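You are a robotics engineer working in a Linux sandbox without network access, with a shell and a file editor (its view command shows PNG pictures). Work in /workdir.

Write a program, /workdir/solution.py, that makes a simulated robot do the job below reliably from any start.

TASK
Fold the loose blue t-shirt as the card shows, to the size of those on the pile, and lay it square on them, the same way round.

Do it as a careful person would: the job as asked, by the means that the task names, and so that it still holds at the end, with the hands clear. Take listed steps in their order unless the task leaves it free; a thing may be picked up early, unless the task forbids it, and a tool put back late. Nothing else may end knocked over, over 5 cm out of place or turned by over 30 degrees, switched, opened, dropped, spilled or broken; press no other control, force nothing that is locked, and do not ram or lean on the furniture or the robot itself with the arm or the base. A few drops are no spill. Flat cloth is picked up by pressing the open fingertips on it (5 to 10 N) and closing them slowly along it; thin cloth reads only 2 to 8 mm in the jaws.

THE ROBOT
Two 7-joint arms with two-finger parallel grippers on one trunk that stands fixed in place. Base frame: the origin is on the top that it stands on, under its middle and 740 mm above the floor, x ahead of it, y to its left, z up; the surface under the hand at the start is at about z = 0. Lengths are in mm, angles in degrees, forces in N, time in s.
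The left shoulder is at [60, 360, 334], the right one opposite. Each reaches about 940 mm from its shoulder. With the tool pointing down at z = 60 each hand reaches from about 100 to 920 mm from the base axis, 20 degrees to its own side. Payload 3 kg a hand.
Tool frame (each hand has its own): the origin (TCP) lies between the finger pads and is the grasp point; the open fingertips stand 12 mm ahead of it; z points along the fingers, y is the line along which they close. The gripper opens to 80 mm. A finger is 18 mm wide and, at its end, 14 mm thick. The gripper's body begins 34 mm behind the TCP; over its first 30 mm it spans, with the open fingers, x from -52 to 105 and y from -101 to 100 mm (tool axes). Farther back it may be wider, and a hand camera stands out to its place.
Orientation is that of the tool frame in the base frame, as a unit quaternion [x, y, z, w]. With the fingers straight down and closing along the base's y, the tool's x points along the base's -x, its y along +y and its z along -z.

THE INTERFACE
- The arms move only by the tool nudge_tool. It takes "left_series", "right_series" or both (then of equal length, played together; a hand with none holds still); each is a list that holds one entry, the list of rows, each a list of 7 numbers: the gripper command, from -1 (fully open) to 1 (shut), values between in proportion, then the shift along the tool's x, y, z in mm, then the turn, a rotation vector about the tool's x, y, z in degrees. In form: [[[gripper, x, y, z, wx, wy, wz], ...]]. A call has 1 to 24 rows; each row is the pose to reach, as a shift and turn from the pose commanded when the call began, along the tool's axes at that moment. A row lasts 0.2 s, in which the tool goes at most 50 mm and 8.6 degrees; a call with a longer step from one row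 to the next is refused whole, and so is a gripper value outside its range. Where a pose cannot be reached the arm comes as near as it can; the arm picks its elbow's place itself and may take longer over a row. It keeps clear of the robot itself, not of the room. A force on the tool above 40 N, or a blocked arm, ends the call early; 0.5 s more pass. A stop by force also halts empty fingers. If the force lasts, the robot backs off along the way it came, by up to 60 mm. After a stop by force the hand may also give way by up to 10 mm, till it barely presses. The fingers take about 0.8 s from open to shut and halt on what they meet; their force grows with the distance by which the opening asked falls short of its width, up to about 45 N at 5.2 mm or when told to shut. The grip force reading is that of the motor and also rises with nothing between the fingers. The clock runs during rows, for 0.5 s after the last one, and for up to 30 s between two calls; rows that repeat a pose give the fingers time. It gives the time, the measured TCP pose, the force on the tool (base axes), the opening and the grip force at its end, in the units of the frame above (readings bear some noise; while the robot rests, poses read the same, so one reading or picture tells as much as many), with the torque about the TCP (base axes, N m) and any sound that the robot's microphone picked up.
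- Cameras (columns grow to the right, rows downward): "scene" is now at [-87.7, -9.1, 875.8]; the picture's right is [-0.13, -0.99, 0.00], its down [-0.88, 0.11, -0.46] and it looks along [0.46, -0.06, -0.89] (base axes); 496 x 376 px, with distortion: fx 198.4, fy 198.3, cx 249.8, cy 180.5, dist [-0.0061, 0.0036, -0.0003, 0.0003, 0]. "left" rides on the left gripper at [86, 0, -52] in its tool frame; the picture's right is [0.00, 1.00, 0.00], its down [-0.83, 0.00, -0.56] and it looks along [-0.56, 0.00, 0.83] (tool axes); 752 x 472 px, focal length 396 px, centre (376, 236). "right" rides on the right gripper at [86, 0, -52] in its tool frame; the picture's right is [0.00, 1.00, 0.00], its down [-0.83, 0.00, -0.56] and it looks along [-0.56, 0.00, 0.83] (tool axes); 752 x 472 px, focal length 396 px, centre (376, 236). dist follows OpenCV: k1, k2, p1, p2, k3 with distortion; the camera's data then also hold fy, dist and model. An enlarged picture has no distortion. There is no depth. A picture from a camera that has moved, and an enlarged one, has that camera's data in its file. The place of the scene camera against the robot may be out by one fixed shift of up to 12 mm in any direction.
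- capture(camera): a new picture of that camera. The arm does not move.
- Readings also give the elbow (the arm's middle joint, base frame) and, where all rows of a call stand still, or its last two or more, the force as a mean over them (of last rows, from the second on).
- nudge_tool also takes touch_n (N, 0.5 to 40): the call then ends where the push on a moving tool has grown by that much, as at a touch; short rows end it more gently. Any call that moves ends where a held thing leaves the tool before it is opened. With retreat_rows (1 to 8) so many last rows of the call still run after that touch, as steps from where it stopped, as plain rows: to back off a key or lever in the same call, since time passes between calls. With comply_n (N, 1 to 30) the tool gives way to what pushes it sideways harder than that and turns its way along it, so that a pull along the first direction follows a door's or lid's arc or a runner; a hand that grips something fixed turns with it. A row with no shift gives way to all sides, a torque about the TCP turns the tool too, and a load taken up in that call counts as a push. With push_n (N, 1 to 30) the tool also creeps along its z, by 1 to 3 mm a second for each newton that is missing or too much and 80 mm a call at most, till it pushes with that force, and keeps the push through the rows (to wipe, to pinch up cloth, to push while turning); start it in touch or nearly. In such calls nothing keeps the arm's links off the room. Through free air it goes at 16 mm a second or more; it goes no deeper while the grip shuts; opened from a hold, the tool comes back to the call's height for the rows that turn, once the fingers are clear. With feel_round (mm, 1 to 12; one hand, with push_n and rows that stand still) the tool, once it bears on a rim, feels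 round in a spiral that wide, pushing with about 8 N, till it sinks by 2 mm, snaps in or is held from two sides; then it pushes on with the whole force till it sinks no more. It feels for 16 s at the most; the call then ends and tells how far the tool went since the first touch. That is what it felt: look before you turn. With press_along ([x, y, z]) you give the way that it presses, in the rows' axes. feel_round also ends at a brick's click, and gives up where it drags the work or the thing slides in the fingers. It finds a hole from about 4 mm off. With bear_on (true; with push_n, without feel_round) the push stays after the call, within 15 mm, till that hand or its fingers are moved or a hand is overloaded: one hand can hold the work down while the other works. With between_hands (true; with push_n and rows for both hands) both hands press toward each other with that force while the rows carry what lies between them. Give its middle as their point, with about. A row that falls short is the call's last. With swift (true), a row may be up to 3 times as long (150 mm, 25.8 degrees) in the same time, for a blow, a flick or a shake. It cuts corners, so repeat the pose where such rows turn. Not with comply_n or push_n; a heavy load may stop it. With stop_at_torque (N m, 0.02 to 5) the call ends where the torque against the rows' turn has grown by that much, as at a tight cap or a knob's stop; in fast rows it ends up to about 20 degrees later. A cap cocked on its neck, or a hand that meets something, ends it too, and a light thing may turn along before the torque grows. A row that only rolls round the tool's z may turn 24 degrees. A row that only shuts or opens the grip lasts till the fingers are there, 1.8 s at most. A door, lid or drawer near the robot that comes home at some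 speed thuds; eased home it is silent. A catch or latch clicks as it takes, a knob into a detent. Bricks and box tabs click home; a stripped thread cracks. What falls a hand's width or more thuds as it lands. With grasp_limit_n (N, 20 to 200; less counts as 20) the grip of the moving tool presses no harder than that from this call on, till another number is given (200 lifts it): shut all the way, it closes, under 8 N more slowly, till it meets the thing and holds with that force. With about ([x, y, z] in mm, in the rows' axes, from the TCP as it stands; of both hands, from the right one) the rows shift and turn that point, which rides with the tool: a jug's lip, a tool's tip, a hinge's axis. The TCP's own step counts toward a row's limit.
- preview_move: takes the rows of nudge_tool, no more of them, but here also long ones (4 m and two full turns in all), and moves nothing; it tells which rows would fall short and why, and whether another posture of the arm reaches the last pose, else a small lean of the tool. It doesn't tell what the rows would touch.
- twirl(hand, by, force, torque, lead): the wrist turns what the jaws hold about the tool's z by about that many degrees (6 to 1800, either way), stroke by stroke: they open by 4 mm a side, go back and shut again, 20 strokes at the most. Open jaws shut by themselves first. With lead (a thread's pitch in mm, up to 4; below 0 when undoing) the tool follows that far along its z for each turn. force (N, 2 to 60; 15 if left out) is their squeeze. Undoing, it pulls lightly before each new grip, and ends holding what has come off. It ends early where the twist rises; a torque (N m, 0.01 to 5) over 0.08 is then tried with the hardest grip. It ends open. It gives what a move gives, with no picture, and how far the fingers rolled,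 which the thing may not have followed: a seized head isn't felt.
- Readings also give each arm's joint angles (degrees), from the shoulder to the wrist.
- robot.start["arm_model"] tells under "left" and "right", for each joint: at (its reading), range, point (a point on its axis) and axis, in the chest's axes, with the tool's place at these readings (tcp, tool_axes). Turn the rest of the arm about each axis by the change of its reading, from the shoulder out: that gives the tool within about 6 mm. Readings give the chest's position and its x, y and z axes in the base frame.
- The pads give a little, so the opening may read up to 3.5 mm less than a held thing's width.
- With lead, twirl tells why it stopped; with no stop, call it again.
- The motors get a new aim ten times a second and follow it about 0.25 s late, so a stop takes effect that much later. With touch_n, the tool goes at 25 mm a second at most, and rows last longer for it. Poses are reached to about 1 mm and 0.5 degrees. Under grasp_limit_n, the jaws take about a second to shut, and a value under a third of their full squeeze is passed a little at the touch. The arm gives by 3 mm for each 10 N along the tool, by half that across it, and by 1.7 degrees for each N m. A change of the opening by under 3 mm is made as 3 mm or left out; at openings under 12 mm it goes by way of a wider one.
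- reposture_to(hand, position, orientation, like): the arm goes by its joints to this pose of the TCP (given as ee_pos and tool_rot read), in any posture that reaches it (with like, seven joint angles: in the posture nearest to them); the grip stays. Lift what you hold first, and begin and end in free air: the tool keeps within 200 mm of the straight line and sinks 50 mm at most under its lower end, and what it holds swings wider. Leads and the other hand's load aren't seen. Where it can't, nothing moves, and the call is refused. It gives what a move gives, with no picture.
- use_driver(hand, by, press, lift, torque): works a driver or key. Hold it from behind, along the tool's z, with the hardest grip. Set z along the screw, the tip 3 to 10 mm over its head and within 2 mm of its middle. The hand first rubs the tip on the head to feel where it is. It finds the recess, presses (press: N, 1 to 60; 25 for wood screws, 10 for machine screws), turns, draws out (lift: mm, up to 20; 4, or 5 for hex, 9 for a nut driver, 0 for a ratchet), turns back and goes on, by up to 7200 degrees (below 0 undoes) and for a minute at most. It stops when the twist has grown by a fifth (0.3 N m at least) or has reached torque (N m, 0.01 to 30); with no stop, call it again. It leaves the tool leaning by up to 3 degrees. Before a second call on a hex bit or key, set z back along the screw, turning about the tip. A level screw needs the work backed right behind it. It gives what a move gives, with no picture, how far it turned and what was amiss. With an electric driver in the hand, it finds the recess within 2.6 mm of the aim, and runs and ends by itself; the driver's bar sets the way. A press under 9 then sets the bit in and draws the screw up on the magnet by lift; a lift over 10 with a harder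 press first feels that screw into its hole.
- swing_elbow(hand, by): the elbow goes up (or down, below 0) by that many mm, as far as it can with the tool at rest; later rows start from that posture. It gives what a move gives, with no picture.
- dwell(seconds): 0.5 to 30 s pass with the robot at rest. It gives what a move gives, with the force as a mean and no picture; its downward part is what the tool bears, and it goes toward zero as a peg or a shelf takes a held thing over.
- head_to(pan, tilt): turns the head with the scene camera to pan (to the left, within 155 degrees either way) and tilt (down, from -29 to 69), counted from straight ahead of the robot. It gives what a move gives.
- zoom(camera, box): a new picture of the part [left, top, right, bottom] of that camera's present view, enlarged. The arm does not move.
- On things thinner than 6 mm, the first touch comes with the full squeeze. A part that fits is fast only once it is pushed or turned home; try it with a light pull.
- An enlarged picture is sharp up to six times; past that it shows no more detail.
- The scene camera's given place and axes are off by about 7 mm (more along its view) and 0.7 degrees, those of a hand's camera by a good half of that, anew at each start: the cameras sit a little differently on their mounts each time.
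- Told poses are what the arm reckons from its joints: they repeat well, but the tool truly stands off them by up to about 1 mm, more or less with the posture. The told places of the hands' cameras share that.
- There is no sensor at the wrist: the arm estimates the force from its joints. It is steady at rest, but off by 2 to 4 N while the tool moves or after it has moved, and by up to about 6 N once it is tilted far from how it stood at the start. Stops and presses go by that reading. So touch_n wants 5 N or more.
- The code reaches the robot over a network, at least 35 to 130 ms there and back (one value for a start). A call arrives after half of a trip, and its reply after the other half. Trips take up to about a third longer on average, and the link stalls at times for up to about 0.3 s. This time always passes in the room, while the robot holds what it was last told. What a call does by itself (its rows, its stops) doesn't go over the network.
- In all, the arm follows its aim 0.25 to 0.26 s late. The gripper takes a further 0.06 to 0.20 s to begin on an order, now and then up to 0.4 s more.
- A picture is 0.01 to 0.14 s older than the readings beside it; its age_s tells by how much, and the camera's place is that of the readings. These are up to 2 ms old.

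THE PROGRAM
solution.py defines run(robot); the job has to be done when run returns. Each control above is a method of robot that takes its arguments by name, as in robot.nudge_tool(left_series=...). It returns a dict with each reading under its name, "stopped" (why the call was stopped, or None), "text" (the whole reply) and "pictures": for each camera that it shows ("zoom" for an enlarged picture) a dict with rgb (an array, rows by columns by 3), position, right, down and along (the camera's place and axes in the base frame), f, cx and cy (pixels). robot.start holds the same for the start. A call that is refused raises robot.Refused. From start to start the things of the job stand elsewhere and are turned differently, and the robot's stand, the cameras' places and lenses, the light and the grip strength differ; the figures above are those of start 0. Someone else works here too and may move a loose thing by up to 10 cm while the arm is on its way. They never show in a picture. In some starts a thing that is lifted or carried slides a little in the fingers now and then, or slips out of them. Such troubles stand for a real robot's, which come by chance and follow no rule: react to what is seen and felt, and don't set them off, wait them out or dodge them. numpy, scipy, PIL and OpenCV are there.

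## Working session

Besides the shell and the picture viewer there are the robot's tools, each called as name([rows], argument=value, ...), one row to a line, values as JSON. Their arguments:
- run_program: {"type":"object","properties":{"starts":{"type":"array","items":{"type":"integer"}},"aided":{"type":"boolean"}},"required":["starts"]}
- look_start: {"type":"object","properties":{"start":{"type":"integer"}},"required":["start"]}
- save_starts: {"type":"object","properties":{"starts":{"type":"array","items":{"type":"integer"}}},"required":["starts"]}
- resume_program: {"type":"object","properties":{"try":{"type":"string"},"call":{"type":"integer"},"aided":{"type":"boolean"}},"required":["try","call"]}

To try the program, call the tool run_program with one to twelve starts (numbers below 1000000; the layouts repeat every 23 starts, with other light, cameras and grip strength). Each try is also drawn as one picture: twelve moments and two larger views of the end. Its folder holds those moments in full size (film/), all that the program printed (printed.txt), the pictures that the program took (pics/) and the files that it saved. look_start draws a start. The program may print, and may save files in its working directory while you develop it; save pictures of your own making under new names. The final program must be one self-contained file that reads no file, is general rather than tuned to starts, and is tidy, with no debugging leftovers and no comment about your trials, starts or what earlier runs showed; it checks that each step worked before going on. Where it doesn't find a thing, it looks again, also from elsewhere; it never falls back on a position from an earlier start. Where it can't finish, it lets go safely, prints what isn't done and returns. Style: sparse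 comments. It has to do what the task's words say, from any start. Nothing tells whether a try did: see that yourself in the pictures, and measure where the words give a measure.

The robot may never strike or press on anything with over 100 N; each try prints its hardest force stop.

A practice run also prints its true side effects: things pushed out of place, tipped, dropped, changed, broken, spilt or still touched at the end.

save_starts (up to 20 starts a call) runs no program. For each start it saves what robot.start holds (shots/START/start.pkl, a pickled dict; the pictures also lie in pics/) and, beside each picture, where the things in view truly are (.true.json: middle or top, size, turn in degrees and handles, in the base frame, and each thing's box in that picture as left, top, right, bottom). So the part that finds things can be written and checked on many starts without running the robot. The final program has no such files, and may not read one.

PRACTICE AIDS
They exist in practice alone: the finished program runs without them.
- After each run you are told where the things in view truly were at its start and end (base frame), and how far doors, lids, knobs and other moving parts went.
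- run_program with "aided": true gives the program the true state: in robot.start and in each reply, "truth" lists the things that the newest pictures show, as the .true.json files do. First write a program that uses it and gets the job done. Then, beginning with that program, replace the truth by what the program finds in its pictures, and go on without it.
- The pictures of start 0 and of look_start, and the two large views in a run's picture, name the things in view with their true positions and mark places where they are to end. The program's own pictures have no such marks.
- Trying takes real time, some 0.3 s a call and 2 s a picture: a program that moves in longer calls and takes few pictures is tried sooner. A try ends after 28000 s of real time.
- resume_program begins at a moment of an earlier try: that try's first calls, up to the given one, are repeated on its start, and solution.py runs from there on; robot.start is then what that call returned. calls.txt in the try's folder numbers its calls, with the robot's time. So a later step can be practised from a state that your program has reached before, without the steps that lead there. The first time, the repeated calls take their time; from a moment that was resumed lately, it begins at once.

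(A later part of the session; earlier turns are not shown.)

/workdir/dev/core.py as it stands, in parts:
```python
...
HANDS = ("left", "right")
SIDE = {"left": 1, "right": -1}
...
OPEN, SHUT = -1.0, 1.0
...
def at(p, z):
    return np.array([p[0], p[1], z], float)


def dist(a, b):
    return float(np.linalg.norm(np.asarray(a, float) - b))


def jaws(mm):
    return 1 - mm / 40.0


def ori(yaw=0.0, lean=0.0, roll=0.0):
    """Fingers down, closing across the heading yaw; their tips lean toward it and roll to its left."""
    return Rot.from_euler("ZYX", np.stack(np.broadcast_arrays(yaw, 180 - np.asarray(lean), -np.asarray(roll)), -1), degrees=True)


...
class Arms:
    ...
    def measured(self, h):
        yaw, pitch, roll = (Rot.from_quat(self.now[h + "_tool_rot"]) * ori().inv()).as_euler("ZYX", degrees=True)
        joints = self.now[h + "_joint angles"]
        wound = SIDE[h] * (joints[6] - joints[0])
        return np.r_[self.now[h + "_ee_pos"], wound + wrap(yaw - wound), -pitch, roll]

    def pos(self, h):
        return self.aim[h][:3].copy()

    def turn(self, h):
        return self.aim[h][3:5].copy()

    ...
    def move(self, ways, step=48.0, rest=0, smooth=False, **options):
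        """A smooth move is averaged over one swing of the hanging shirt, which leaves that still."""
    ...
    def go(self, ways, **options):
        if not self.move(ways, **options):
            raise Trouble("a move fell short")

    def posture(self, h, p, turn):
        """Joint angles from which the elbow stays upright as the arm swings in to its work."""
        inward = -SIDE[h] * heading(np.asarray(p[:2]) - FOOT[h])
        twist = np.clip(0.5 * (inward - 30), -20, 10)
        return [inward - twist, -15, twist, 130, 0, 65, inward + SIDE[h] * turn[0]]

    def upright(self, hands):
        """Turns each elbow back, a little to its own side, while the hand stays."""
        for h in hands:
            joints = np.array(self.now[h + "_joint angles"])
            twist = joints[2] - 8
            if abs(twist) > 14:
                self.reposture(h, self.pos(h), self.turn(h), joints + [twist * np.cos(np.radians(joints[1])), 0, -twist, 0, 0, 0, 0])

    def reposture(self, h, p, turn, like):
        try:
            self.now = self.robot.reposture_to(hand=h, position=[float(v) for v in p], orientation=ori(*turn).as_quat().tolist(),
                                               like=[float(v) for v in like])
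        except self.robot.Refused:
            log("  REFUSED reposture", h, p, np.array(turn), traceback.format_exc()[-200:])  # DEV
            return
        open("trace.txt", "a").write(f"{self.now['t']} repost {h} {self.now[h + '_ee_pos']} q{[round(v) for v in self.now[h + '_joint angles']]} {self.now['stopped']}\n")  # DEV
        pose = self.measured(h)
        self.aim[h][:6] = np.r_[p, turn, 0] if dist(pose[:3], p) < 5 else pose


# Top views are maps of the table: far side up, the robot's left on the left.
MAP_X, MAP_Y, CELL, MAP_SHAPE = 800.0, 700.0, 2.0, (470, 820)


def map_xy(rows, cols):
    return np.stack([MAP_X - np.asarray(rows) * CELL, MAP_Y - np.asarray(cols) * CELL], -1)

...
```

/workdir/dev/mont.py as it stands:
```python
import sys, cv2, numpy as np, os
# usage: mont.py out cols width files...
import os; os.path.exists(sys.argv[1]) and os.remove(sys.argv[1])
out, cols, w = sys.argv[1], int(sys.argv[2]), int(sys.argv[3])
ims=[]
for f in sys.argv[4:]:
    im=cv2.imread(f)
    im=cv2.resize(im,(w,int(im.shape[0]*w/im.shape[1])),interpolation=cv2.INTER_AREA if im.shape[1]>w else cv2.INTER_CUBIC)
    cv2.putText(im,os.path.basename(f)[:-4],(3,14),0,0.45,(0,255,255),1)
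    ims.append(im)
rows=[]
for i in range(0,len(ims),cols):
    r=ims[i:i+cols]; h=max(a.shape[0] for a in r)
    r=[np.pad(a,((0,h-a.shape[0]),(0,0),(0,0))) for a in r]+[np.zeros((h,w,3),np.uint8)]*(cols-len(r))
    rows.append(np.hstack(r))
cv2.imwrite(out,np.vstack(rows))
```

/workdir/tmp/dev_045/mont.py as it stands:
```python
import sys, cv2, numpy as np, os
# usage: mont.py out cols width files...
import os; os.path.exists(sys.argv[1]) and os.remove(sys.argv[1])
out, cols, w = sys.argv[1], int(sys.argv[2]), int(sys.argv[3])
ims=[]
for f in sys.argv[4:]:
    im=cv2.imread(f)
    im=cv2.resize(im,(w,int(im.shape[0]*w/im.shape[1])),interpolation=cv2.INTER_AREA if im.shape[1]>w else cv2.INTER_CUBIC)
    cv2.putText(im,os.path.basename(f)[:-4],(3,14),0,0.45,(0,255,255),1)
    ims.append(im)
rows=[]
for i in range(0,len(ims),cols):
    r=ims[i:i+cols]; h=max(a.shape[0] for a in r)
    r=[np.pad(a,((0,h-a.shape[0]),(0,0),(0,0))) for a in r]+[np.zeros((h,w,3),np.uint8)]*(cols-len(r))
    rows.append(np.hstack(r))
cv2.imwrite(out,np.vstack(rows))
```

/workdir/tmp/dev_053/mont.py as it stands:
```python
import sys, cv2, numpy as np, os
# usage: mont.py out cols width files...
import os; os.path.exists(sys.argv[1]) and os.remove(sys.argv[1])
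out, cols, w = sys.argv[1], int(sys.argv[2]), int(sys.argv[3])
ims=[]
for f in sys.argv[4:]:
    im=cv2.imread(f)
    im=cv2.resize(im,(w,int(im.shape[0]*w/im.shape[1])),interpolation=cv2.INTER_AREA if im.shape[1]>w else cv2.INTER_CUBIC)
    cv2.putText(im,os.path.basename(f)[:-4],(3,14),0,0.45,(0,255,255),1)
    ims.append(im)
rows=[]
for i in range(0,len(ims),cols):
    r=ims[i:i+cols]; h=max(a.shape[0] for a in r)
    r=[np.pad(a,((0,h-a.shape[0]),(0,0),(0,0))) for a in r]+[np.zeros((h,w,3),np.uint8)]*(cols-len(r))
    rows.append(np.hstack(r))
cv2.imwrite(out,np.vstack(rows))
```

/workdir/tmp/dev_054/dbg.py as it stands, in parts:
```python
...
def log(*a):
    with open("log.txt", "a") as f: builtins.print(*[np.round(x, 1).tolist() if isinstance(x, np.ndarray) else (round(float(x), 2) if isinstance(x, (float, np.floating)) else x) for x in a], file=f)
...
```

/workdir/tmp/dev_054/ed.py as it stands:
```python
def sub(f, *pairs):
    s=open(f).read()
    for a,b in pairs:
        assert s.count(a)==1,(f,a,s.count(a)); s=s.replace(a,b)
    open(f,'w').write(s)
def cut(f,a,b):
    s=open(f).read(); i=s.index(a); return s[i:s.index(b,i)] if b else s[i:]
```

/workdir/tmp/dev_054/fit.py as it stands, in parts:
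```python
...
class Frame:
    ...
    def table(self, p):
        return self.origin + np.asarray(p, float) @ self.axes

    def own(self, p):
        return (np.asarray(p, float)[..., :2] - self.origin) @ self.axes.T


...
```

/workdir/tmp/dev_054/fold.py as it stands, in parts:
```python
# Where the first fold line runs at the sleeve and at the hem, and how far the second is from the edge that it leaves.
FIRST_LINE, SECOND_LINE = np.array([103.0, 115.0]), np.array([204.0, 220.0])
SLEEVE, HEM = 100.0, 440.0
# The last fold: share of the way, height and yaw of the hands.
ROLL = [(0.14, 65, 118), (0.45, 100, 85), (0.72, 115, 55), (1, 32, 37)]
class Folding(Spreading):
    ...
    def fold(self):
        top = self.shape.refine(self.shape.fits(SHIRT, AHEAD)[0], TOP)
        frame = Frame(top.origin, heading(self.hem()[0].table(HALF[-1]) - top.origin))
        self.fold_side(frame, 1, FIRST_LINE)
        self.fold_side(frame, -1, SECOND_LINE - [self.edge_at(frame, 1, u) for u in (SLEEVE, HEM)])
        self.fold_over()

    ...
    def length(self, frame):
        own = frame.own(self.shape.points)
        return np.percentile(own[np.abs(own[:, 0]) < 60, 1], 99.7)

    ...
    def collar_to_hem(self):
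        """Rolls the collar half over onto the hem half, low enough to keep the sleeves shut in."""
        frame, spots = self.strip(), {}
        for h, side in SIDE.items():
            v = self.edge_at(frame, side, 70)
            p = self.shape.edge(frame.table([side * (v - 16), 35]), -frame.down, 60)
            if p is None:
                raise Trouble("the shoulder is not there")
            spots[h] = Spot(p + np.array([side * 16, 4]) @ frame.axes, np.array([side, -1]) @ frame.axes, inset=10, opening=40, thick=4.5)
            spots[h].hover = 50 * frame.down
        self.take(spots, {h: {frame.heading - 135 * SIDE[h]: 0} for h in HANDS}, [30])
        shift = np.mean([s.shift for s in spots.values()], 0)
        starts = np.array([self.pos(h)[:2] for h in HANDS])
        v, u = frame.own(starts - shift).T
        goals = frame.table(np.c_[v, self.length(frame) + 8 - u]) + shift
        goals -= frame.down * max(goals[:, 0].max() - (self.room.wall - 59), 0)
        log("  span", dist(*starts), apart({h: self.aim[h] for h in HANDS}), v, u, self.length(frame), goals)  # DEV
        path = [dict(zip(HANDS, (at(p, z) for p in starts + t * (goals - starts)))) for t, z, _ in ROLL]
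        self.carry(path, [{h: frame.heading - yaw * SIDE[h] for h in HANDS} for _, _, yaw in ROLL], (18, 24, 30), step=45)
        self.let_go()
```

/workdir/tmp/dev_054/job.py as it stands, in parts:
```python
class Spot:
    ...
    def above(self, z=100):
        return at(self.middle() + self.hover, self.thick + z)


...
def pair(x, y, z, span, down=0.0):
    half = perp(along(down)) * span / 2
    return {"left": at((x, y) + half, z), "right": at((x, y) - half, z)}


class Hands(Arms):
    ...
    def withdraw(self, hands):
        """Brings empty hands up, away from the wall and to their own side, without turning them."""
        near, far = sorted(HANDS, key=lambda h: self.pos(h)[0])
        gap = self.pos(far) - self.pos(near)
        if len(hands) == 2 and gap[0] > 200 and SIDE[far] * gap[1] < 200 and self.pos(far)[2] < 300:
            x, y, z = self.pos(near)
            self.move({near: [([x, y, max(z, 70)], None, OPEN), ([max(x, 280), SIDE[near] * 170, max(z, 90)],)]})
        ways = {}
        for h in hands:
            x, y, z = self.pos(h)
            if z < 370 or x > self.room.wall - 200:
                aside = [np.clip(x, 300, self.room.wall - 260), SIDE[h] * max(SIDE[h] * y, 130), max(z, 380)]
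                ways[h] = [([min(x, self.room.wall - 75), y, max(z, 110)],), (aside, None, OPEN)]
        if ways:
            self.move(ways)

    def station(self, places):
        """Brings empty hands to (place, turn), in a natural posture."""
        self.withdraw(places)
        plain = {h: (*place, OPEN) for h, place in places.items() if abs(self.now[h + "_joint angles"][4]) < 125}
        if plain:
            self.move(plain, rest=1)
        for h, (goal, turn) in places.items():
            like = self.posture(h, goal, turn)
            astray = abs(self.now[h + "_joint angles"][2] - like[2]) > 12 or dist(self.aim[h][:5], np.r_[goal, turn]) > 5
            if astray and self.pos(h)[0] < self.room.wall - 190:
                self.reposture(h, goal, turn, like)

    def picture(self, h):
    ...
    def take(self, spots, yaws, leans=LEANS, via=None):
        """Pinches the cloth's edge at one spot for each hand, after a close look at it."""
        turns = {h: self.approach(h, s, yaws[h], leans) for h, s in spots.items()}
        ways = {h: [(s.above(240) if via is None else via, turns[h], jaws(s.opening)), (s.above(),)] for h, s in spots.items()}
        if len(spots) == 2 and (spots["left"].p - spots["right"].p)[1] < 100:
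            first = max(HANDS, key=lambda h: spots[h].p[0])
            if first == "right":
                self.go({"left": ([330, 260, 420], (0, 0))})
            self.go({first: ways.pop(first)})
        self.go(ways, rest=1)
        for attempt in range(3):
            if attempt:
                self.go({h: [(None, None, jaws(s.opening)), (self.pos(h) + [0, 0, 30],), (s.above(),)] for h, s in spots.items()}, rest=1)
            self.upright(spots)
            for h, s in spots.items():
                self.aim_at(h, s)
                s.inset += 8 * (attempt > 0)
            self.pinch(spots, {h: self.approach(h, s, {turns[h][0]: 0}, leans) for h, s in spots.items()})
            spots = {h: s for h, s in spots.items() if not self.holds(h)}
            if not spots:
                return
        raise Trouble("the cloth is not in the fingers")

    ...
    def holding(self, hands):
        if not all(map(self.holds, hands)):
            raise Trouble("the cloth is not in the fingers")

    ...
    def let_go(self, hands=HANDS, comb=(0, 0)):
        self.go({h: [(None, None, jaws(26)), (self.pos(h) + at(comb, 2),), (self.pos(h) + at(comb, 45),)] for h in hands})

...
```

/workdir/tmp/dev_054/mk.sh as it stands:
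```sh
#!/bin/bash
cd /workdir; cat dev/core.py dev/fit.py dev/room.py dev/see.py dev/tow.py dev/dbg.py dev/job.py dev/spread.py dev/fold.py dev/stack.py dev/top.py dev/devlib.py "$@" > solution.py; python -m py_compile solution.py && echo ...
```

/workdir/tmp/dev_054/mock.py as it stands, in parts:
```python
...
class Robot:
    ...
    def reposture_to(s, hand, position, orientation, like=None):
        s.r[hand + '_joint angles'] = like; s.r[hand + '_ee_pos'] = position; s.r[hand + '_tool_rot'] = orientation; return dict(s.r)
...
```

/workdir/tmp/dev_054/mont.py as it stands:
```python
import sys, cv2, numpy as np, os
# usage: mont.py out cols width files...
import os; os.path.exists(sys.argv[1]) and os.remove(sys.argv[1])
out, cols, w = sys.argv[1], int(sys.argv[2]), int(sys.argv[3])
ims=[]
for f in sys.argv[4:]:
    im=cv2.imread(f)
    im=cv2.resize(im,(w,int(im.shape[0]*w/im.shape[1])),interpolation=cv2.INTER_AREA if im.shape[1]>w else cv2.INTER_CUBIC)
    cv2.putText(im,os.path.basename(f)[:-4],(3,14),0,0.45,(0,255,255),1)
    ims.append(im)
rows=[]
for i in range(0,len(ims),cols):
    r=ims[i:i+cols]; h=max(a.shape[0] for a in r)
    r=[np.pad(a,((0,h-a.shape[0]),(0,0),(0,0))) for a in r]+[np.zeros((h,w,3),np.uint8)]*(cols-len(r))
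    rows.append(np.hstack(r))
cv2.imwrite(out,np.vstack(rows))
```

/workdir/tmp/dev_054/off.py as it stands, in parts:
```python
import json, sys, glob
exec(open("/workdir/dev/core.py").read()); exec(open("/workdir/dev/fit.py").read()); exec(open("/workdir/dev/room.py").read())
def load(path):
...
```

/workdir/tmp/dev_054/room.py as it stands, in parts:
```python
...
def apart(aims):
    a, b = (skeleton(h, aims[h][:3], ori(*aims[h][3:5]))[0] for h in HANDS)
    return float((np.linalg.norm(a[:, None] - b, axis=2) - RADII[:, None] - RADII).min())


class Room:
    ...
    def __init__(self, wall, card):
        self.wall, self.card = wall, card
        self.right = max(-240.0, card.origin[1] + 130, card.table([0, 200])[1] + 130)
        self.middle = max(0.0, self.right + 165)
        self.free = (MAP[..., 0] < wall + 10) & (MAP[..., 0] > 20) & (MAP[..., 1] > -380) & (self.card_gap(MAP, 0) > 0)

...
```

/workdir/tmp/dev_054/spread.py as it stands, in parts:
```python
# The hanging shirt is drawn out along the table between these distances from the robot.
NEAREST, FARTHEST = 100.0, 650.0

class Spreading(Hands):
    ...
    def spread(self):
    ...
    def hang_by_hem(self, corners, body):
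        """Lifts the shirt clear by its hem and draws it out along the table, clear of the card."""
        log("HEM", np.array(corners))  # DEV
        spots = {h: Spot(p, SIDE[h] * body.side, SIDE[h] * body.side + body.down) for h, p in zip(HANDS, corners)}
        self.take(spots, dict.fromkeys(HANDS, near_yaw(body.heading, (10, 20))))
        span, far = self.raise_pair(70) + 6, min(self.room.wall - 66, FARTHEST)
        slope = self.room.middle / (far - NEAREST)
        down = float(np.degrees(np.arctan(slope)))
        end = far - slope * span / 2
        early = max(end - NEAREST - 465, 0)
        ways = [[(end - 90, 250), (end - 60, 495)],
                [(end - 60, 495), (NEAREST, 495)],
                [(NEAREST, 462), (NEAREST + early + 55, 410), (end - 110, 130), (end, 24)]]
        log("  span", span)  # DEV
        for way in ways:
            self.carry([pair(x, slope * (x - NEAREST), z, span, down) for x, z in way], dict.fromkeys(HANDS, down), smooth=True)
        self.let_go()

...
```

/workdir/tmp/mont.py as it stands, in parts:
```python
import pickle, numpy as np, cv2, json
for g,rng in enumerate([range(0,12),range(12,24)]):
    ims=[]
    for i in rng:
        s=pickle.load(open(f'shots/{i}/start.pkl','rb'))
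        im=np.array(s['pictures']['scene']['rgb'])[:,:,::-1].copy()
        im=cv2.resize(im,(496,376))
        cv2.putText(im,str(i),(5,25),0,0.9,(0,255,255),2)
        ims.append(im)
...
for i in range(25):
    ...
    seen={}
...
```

```bash
cd /workdir; sed 's/, /,/g' $(ls -d runs/059*)/log.txt | cut -c1-380; grep -h "stopped" runs/059*/trace.txt | cut -c1-200
```

```text
station 40.0 [381,70,620] [30,-1,3,75,18,127,41] [125.1,316.9,650.9] | [360,-420,429] [-10,-47,-1,145,0,82,-11] [-110.9,-331.0,611.0]
  REFUSED reposture left [291.3,85.1,80.1] [-104.5,17.9]  67,in call
           ~~~~~~~~~~~~^^
Refused: it found no way there; nothing moved

STUCK [381,70,620] [30,-1,3,75,18,127,41] [125.1,316.9,650.9] | [307,-92,83] [113,10,-59,158,83,22,-126] [87.2,-241.1,637.0]
 repost [350,200,400] [28,-42,1,146,1,75,28] [-73.0,427.9,625.2] | [307,-92,83] [113,10,-59,158,82,22,-126] [87.2,-241.1,637.0]
 repost [350,200,400] [28,-42,1,146,1,75,28] [-73.0,427.9,625.2] | [350,-201,400] [28,-42,0,146,0,75,29] [-72.1,-431.1,625.0]
station 53.3 [380,70,619] [30,-1,3,76,18,127,41] [123.0,318.8,652.0] | [359,-420,430] [17,-51,-20,145,-15,84,5] [-118.8,-442.9,594.1]
  REFUSED reposture left [291.3,85.1,80.1] [-104.5,17.9]  67,in call
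           ~~~~~~~~~~~~^^
Refused: it found no way there; nothing moved

STUCK [380,70,620] [30,-1,2,76,18,127,41] [123.0,318.8,652.0] | [307,-91,83] [113,11,-59,158,82,22,-125] [85.9,-240.1,636.9]
 swung t: 58.0 / left_ee_pos: [379.9,70.5,619.5] / left_tool_rot: [-0.001,0.973,-0.001,-0.233] / left_wrist_force: [0.6,-0.1,-0.1] / left_ft_torque: [-0.04,0.06,0.1] / left_grip_width: 79.9 / left_gripper_force [380,70,620] [30,-1,2,76,18,127,41] [123.0,318.8,652.0] | [307,-91,83] [113,11,-59,158,82,22,-125] [85.9,-240.1,636.9]
 swung t: 58.8 / left_ee_pos: [379.9,70.5,619.5] / left_tool_rot: [-0.001,0.973,-0.001,-0.233] / left_wrist_force: [0.5,0.0,-0.2] / left_ft_torque: [-0.07,0.06,0.09] / left_grip_width: 79.9 / left_gripper_force [380,70,620] [30,-1,2,76,18,127,41] [123.0,318.8,652.0] | [307,-91,83] [113,11,-59,158,82,22,-125] [85.9,-240.1,636.9]
station 65.4 [380,70,620] [30,-1,3,76,18,127,41] [123.0,318.8,652.0] | [360,-420,430] [11,-49,-16,145,-12,84,2] [-119.1,-419.1,601.1]
STUCK [591,166,160] [2,32,24,99,161,-33,-172] [291.9,318.0,560.1] | [360,-419,430] [11,-49,-16,145,-12,84,2] [-119.1,-419.1,601.1]
 repost [350,200,400] [28,-42,1,146,0,75,29] [-71.8,429.1,624.1] | [360,-419,430] [11,-49,-16,145,-12,84,2] [-119.1,-419.1,601.1]
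station 79.1 [380,70,619] [31,-1,2,76,18,127,41] [123.1,318.2,651.8] | [360,-420,430] [11,-49,-16,145,-12,84,2] [-119.1,-419.1,601.1]
STUCK [590,166,160] [3,32,22,99,163,-33,-174] [291.0,317.1,561.0] | [360,-419,430] [11,-49,-16,145,-12,84,2] [-119.1,-419.1,601.1]
 swung t: 87.3 / left_ee_pos: [590.4,166.4,159.6] / left_tool_rot: [0.232,0.959,-0.04,0.159] / left_wrist_force: [0.8,0.5,-0.2] / left_ft_torque: [0.08,-0.1,0.16] / left_grip_width: 79.9 / left_gripper_force: 0 [590,166,160] [3,32,22,99,163,-33,-174] [291.0,317.1,561.0] | [360,-419,430] [11,-49,-16,145,-12,84,2] [-119.1,-419.1,601.1]
88.4 SHORT left [561.3,167.9,194.6,-27.3,19.8,0.1] aim [422.0,167.4,380.0,-27.2,18.8,0.0] [0.7,24.3,25.1,106.3,164.3,-32.5,-173.3]  3 (row 3: joint 5,6 at its end (1 is at the shoulder); short by 47.0 mm and 1.0 degrees)
station 90.1 [562,168,195] [1,24,25,106,164,-32,-173] [258.0,323.1,590.9] | [360,-420,430] [11,-49,-16,145,-12,84,2] [-119.1,-419.1,601.1]
STUCK [562,168,195] [1,24,25,106,164,-32,-173] [258.0,323.1,590.9] | [244,-95,162] [-36,36,94,146,140,-33,-208] [254.9,-398.1,592.8]
 repost [562,168,195] [1,24,25,106,164,-32,-173] [258.0,323.1,590.9] | [349,-200,400] [28,-42,0,146,0,75,28] [-71.9,-430.1,624.0]
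103.1 SHORT left [546.8,167.4,211.2,-27.2,20.3,0.3] aim [422.0,167.9,380.0,-27.3,19.8,0.0] [-1.0,20.6,27.3,109.4,164.8,-32.6,-172.7]  2 (row 2: joint 5,6 at its end (1 is at the shoulder); short by 24.0 mm and 1.0 degrees)
station 104.8 [547,167,211] [-1,21,27,109,165,-33,-173] [241.0,324.9,604.0] | [360,-420,430] [17,-50,-20,144,-15,84,5] [-117.9,-443.9,595.0]
STUCK [547,167,211] [-1,21,27,109,165,-33,-173] [241.0,324.9,604.0] | [245,-95,161] [-36,36,94,146,140,-33,-208] [254.1,-398.1,594.1]
 swung t: 111.4 / left_ee_pos: [546.9,167.3,211.1] / left_tool_rot: [0.232,0.957,-0.04,0.171] / left_wrist_force: [1.0,-0.3,-0.6] / left_ft_torque: [0.13,-0.19,0.05] / left_grip_width: 79.9 / left_gripper_force [547,167,211] [-1,21,27,109,165,-33,-173] [241.0,324.9,604.0] | [245,-95,161] [-36,36,94,146,140,-33,-208] [254.1,-398.1,594.1]
112.4 SHORT left [533.3,168.4,226.1,-27.2,20.9,-0.1] aim [422.0,167.4,380.0,-27.2,20.3,0.0] [-6.0,17.5,32.8,112.3,164.8,-32.7,-171.9]  2 (row 2: joint 5,6 at its end (1 is at the shoulder); short by 22.0 mm and 1.0 degrees)
112.4 SHORT right [245.3,-95.2,163.0,117.5,17.7,-0.4] aim [300.0,-130.0,380.0,117.6,17.9,0.0] [-35.9,35.9,94.2,146.2,140.2,-33.0,-208.1]  2 (row 2: joint 6,7 at its end (1 is at the shoulder); short by 44.0 mm and 0.0 degrees)
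station 117.8 [534,168,226] [-6,18,33,112,165,-33,-172] [225.1,333.0,613.9] | [360,-420,430] [-10,-47,-1,145,0,82,-10] [-110.9,-330.1,611.0]
STUCK [534,168,226] [-6,18,33,112,165,-33,-172] [225.1,333.0,613.9] | [247,-166,193] [-32,-99,72,174,90,119,-135] [-166.8,-127.0,312.0]
 repost [534,168,226] [-6,18,33,112,165,-33,-172] [225.1,333.0,613.9] | [350,-200,400] [28,-42,0,146,0,75,28] [-72.0,-430.1,624.1]
126.9 SHORT left [525.4,168.7,237.5,-27.2,21.6,0.3] aim [422.0,168.4,380.0,-27.2,20.9,0.0] [-9.1,15.3,36.3,114.0,164.8,-32.7,-171.3]  2 (row 2: joint 5,6 at its end (1 is at the shoulder); short by 34.0 mm and 1.0 degrees)
station 128.7 [526,168,237] [-9,15,36,114,165,-33,-171] [214.0,334.9,621.0] | [359,-419,430] [17,-51,-20,144,-15,84,5] [-118.0,-444.0,595.0]
STUCK [526,168,237] [-9,15,36,114,165,-33,-171] [214.0,334.9,621.0] | [247,-165,193] [-32,-99,72,174,90,119,-134] [-167.2,-125.9,311.9]
 swung t: 133.7 / left_ee_pos: [525.4,168.4,237.4] / left_tool_rot: [0.231,0.955,-0.042,0.183] / left_wrist_force: [0.1,1.5,-0.7] / left_ft_torque: [-0.13,-0.16,0.06] / left_grip_width: 79.9 / left_gripper_forc [525,168,237] [-9,15,36,114,165,-33,-171] [214.0,334.9,621.0] | [247,-165,193] [-29,-91,70,174,87,111,-134] [-178.1,-137.2,356.1]
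86.4 repost left [590.4, 166.3, 159.6] q[3, 32, 22, 99, 163, -33, -174] stopped (left hand): the arm was blocked (forearm on something outside); the commanded pose is now the measured one
```

```bash
cd /workdir; cat > tmp/p1.py <<'E'
exec(open('dev/ed.py').read())
sub('dev/core.py',(cut('dev/core.py','    def reposture(self','\n\n# Top views'),
'''    def reposture(self, h, p, turn, like):
        """Takes a hand to a pose by its joints, in the posture nearest to like; True if it got there."""
        for _ in range(2):
            try:
                self.now = self.robot.reposture_to(hand=h, position=[float(v) for v in p], orientation=ori(*turn).as_quat().tolist(),
                                                   like=[float(v) for v in like])
            except self.robot.Refused:
                log("  REFUSED reposture", h, p, np.array(turn), traceback.format_exc()[-60:])  # DEV
                return False
            open("trace.txt", "a").write(f"{self.now['t']} repost {h} {self.now[h + '_ee_pos']} q{[round(v) for v in self.now[h + '_joint angles']]} {self.now['stopped']}\\n")  # DEV
            if self.now["stopped"]: log(self.now["t"], "STOP repost", self.now["stopped"][:90])  # DEV
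            self.aim[h][:6] = self.measured(h)
            if dist(self.pos(h), p) < 5:
                self.aim[h][:6] = np.r_[p, turn, 0]
                return True
        return False
'''))
sub('dev/job.py',
('([max(x, 280), SIDE[near] * 170, max(z, 90)],)','([max(x, 325), SIDE[near] * 150, max(z, 90)],)'),
('''            if astray and self.pos(h)[0] < self.room.wall - 190:
                self.reposture(h, goal, turn, like)
''','''            if astray and not self.reposture(h, goal, turn, like):
                clear = [350, 250 * SIDE[h], 400]
                self.reposture(h, clear, (0, 0), self.posture(h, clear, (0, 0)))
                self.move({h: (goal, turn, OPEN)}, rest=1)
'''),
('''        self.go(ways, rest=1)
        for attempt in range(3):
''','''        self.go(ways, rest=1)
        self.upright(spots)
        self.grasp(spots, leans)

    def grasp(self, spots, leans):
        """Looks closely from above the spots and pinches them, a little deeper after a miss."""
        for attempt in range(3):
'''),
('''            self.upright(spots)
            for h, s in spots.items():
''','''            for h, s in spots.items():
'''),
('{turns[h][0]: 0}, leans) for h, s in spots.items()})','{self.turn(h)[0]: 0}, leans) for h, s in spots.items()})'))
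sub('dev/room.py',('self.middle = max(0.0, self.right + 165)','self.middle = max(-15.0, self.right + 165)'))
sub('dev/spread.py',('slope = self.room.middle / (far - NEAREST)','slope = (self.room.middle - COLLAR_Y) / (far - NEAREST)'),
('pair(x, slope * (x - NEAREST), z, span, down)','pair(x, COLLAR_Y + slope * (x - NEAREST), z, span, down)'),
('NEAREST, FARTHEST = 100.0, 650.0','NEAREST, FARTHEST, COLLAR_Y = 100.0, 650.0, -15.0'))
sub('dev/fold.py',
('np.array([103.0, 115.0]), np.array([204.0, 220.0])','np.array([100.0, 111.0]), np.array([198.0, 212.0])'),
(cut('dev/fold.py','# The last fold','\n\nclass'),'''# The last fold: share of the way, height, yaw and lean of the hands.
ROLL = [(0.14, 65, 118, 20), (0.45, 100, 85, 10), (0.72, 115, 55, 12), (1, 32, 37, 18)]
# Postures for it. With the left elbow far out, the two wrists keep apart.
ELBOWS = {"left": [-75, 70, 97, 158, -53, 60, -62], "right": [43, -16, -8, 160, 32, 47, -125]}
'''),
(cut('dev/fold.py','            spots[h].hover = 50',None),'''            spots[h].hover = 70 * frame.down
        for h in HANDS:
            self.reposture(h, [310, 120 * SIDE[h], 190], (-135 * SIDE[h], 26), ELBOWS[h])
        self.go({h: (s.above(), (frame.heading - 135 * SIDE[h], 26), jaws(s.opening)) for h, s in spots.items()}, rest=1)
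        self.grasp(spots, [26])
        shift = np.mean([s.shift for s in spots.values()], 0)
        starts = np.array([self.pos(h)[:2] for h in HANDS])
        v, u = frame.own(starts - shift).T
        v += np.array([1, -1]) * max(164 - (v[0] - v[1]), 0) / 2
        goals = frame.table(np.c_[v, self.length(frame) + 8 - u]) + shift
        limits = self.room.wall - 62 + np.array([1.45, -1.45]) * frame.heading
        goals -= frame.down * max((goals[:, 0] - limits).max(), 0)
        log("  span", dist(*starts), v, u, self.length(frame), goals, limits)  # DEV
        self.go({h: [(at(p + t * (goal - p), z), (frame.heading - yaw * SIDE[h], lean)) for t, z, yaw, lean in ROLL]
                 for h, p, goal in zip(HANDS, starts, goals)}, step=45)
        self.holding(HANDS)
        self.let_go()
'''))
E
python tmp/p1.py; grep -v "^  *take\|fine\|hem \[\|  hem\|shoulders" runs/054_start52/log.txt | tail -22 | cut -c1-330
```

```text
   truth [[674, 59, 17], [682, -69, 11], [525, -51, 5], [490, 124, 15], [660, 8, 6]] top 39.0 corners [[447, -112], [683, -115], [671, 116], [449, 100]]
PACK [238.0, 238.0] 0.93
room 728.0 [401.0, -328.1] -4.69
pile [185.4, -569.5] -7.5 59.0 [([186.0, -565.0, 52.0], -7.0)]
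  pinch 277.1 {'right': ([466.1, -100.9, 20.1], 4.9, 10.0)}
TOW [563.0, -3.0] 0.0 [238.0, 238.0] [-98.7, -98.7] [81.7, -661.5] 745.47
296.0 LANDED tow0 [-31.1, -16.6] -12.86 [328.4, 269.7] 59.45
   END [[-115, -110], [-63, 122], [128, 87], [83, -126]] top 97.0 [([134.0, -641.0, 52.0], -28.0)]
  tug (-1, -1) [-1.7, -674.4] [-65.4, -12.0] 20.55 [12.3, -45.5] 43.49
  tug (-1, 1) [181.5, -766.9] [-155.4, 0.0] 43.96 [41.5, -4.8] 39.28
  tug (1, 1) [269.0, -464.1] [-65.4, -36.0] 19.52 [-21.4, 49.9] 12.92
TUG [115.4, 69.1] [46.6, -27.7] 12.92
  pinch 303.3 {'right': ([256.4, -469.4, 74.6], 0.0, 1.5)}
314.4 LANDED tow1 [-31.7, -16.5] -12.53 [328.0, 269.2] 59.22
   END [[-115, -110], [-63, 122], [127, 86], [83, -126]] top 97.0 [([134.0, -641.0, 52.0], -28.0)]
  tug (-1, -1) [-1.7, -674.4] [-65.0, -12.0] 20.48 [12.1, -45.4] 43.72
  tug (-1, 1) [181.0, -767.1] [-155.0, 0.0] 44.0 [41.3, -5.0] 39.24
  tug (1, 1) [267.5, -464.3] [-65.0, -36.0] 19.28 [-2.8, 47.6] 13.18
TUG [115.0, 67.7] [46.9, -9.0] 13.18
  pinch 321.5 {'right': ([254.6, -469.9, 74.6], 0.0, 2.0)}
332.6 LANDED tow2 [-31.8, -14.0] -12.41 [327.4, 273.8] 59.03
   END [[-115, -109], [-63, 122], [127, 86], [83, -126]] top 97.0 [([134.0, -641.0, 52.0], -28.0)]
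```

View /workdir/runs/054_start52/film.png

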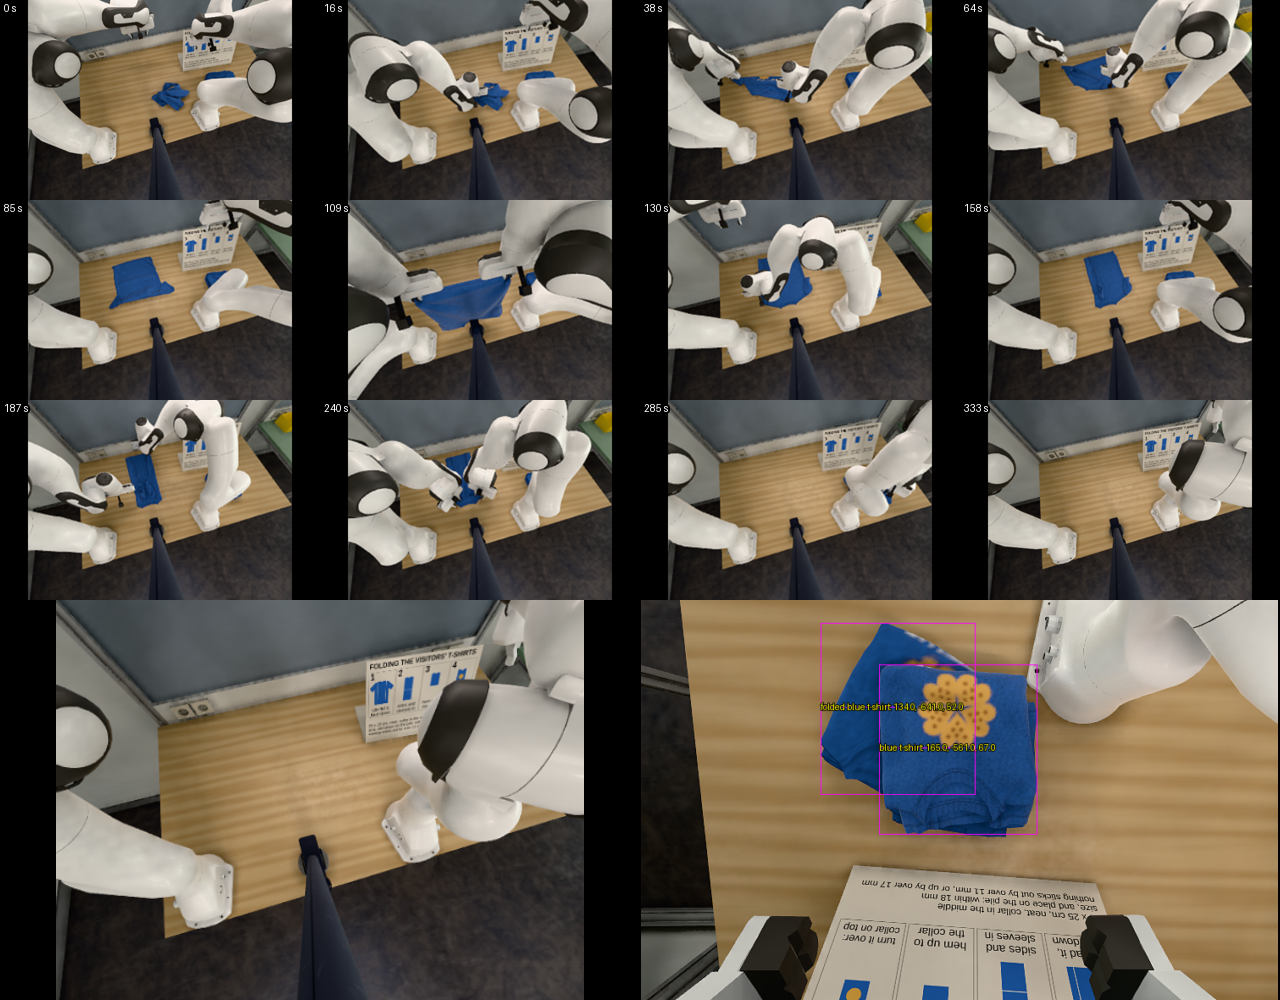

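```bash
cd /workdir; for d in runs/048_* runs/052_* runs/053_* runs/054_*; do if grep -q "^TOW" $d/log.txt; then echo "$(basename $d) $(grep '^pile' $d/log.txt | sed 's/.*\[(/(/') -> $(grep -m1 'END' $d/log.txt | sed 's/.*\[(/(/') $(grep '^TOW' $d/log.txt | cut -c1-60)"; fi; done | cut -c1-200; python dev/mont.py tmp/m.png 4 400 $(for s in 46 49 52 53 55 57 58 60 61 62 64 68; do ls runs/054_start$s/film/00*; done)
```

```text
048_start1 ([181.0, -579.0, 52.0], 19.0)] -> ([181.0, -579.0, 52.0], 19.0)] TOW [590.8, -4.6] -6.01 [218.9, 244.5] [-87.9, -88.5] [126.4
048_start13 ([99.0, -588.0, 52.0], 10.0)] -> ([99.0, -588.0, 52.0], 10.0)] TOW [602.1, -25.8] 5.51 [238.3, 238.0] [-91.7, -94.7] [25.7,
048_start19 ([155.0, -707.0, 52.0], 19.0)] -> ([155.0, -708.0, 52.0], 19.0)] TOW [597.1, -12.7] -1.17 [223.5, 241.7] [-96.4, -87.2] [104.
048_start2 ([196.0, -602.0, 52.0], -25.0)] -> ([196.0, -602.0, 52.0], -25.0)] TOW [596.8, 0.7] -4.35 [234.3, 247.5] [-100.3, -92.2] [70.5,
048_start20 ([167.0, -591.0, 52.0], -3.0)] -> ([167.0, -591.0, 52.0], -3.0)] TOW [600.0, 1.5] 1.75 [219.2, 241.9] [-82.6, -101.5] [59.9, 
048_start3 ([145.0, -583.0, 52.0], -13.0)] -> ([145.0, -583.0, 52.0], -13.0)] TOW [553.0, -22.0] 0.0 [232.0, 254.0] [-94.7, -95.7] [28.7, 
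048_start4 ([178.0, -621.0, 52.0], 4.0)] -> ([178.0, -621.0, 52.0], 4.0)] TOW [603.0, 7.0] 0.0 [242.0, 254.0] [-91.3, -111.9] [72.0, -
048_start5 ([164.0, -570.0, 52.0], 18.0)] -> ([164.0, -570.0, 52.0], 18.0)] TOW [588.0, -16.7] 5.12 [255.9, 239.9] [-95.7, -97.3] [102.1
048_start8 ([156.0, -581.0, 52.0], -21.0)] -> ([156.0, -581.0, 52.0], -21.0)] TOW [598.0, 34.8] -1.97 [244.5, 241.9] [-101.7, -96.4] [28.7
052_start6 ([186.0, -565.0, 52.0], -7.0)] -> ([186.0, -565.0, 52.0], -7.0)] TOW [580.8, -15.1] -1.33 [208.8, 234.6] [-73.7, -93.9] [91.9
052_start7 ([102.0, -571.0, 52.0], 14.0)] -> ([102.0, -571.0, 52.0], 14.0)] TOW [571.2, -17.1] -1.33 [208.4, 237.7] [-72.5, -87.3] [43.9
052_start9 pile [30.0, -624.5] -6.47 65.0 [] -> 298.5 END [[-101, 134], [71, 141], [89, -100], [-97, -113]] top 102.0 [] TOW [545.4, -5.2] -3.43 [209.1, 239.2] [-80.4, -107.1] [-76.
053_start30 ([102.0, -571.0, 52.0], 14.0)] -> ([102.0, -571.0, 52.0], 14.0)] TOW [580.0, -19.6] 4.76 [200.5, 243.8] [-77.4, -102.7] [32.0
053_start32 pile [36.7, -625.4] -5.39 61.0 [] -> ([32.0, -621.0, 52.0], -6.0)] TOW [554.0, -24.0] 0.0 [192.0, 248.0] [-76.3, -112.8] [-73.1
053_start34 ([121.0, -580.0, 52.0], -13.0)] -> ([121.0, -580.0, 52.0], -13.0)] TOW [584.9, 51.3] 2.12 [196.4, 244.2] [-69.1, -103.3] [15.3,
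053_start35 ([52.0, -650.0, 52.0], -19.0)] -> ([52.0, -650.0, 52.0], -19.0)] TOW [531.0, -9.0] 0.0 [198.0, 238.0] [-76.6, -94.6] [-52.9, 
053_start38 ([104.0, -620.0, 52.0], 9.0)] -> ([104.0, -620.0, 52.0], 9.0)] TOW [555.3, -0.2] 2.6 [194.5, 246.6] [-81.9, -116.8] [11.0, 
053_start45 ([258.0, -662.0, 52.0], 9.0)] -> ([258.0, -662.0, 52.0], 9.0)] TOW [592.5, -6.7] 3.62 [207.6, 245.0] [-79.5, -102.2] [176.9
054_start46 pile [22.3, -591.9] -0.97 61.0 [] ->    END [[-143, 83], [64, 140], [85, -80], [-99, -113]] top 98.0 [] TOW [524.0, -6.0] 0.0 [228.0, 244.0] [-89.6, -99.6] [-71.0, 
054_start52 ([186.0, -565.0, 52.0], -7.0)] -> ([134.0, -641.0, 52.0], -28.0)] TOW [563.0, -3.0] 0.0 [238.0, 238.0] [-98.7, -98.7] [81.7, -
054_start53 ([101.0, -571.0, 52.0], 14.0)] -> ([101.0, -571.0, 52.0], 14.0)] TOW [559.4, -8.2] 2.94 [219.9, 244.1] [-78.1, -101.5] [29.7,
054_start57 ([121.0, -580.0, 52.0], -13.0)] -> ([121.0, -580.0, 52.0], -13.0)] TOW [542.8, 66.5] 9.46 [255.8, 214.0] [-100.6, -87.0] [18.5,
054_start58 ([52.0, -650.0, 52.0], -19.0)] ->    END [[-108, 129], [105, 122], [88, -118], [-111, -114]] top 98.0 [] TOW [506.0, 8.0] 0.0 [220.0, 252.0] [-96.3, -100.9] [-68.3, 
054_start60 ([185.0, -584.0, 52.0], 13.0)] -> ([185.0, -584.0, 52.0], 13.0)] TOW [560.1, 36.8] 3.69 [219.6, 239.6] [-77.3, -94.1] [120.6,
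054_start61 ([104.0, -620.0, 52.0], 9.0)] -> ([104.0, -620.0, 52.0], 9.0)] TOW [536.8, -14.8] 3.63 [222.0, 235.3] [-80.2, -96.3] [24.9,
054_start62 ([110.0, -585.0, 52.0], 2.0)] -> ([110.0, -585.0, 52.0], 2.0)] TOW [548.2, -21.5] 5.38 [223.0, 247.2] [-85.4, -95.8] [27.0,
054_start64 ([63.0, -584.0, 52.0], 4.0)] -> ([62.0, -584.0, 52.0], 4.0)] TOW [534.7, -20.0] 1.17 [218.7, 236.1] [-89.4, -96.4] [-17.8
054_start68 ([258.0, -662.0, 52.0], 9.0)] -> ([258.0, -662.0, 52.0], 9.0)] TOW [558.0, -12.0] 0.0 [216.0, 244.0] [-83.6, -101.6] [180.8
```

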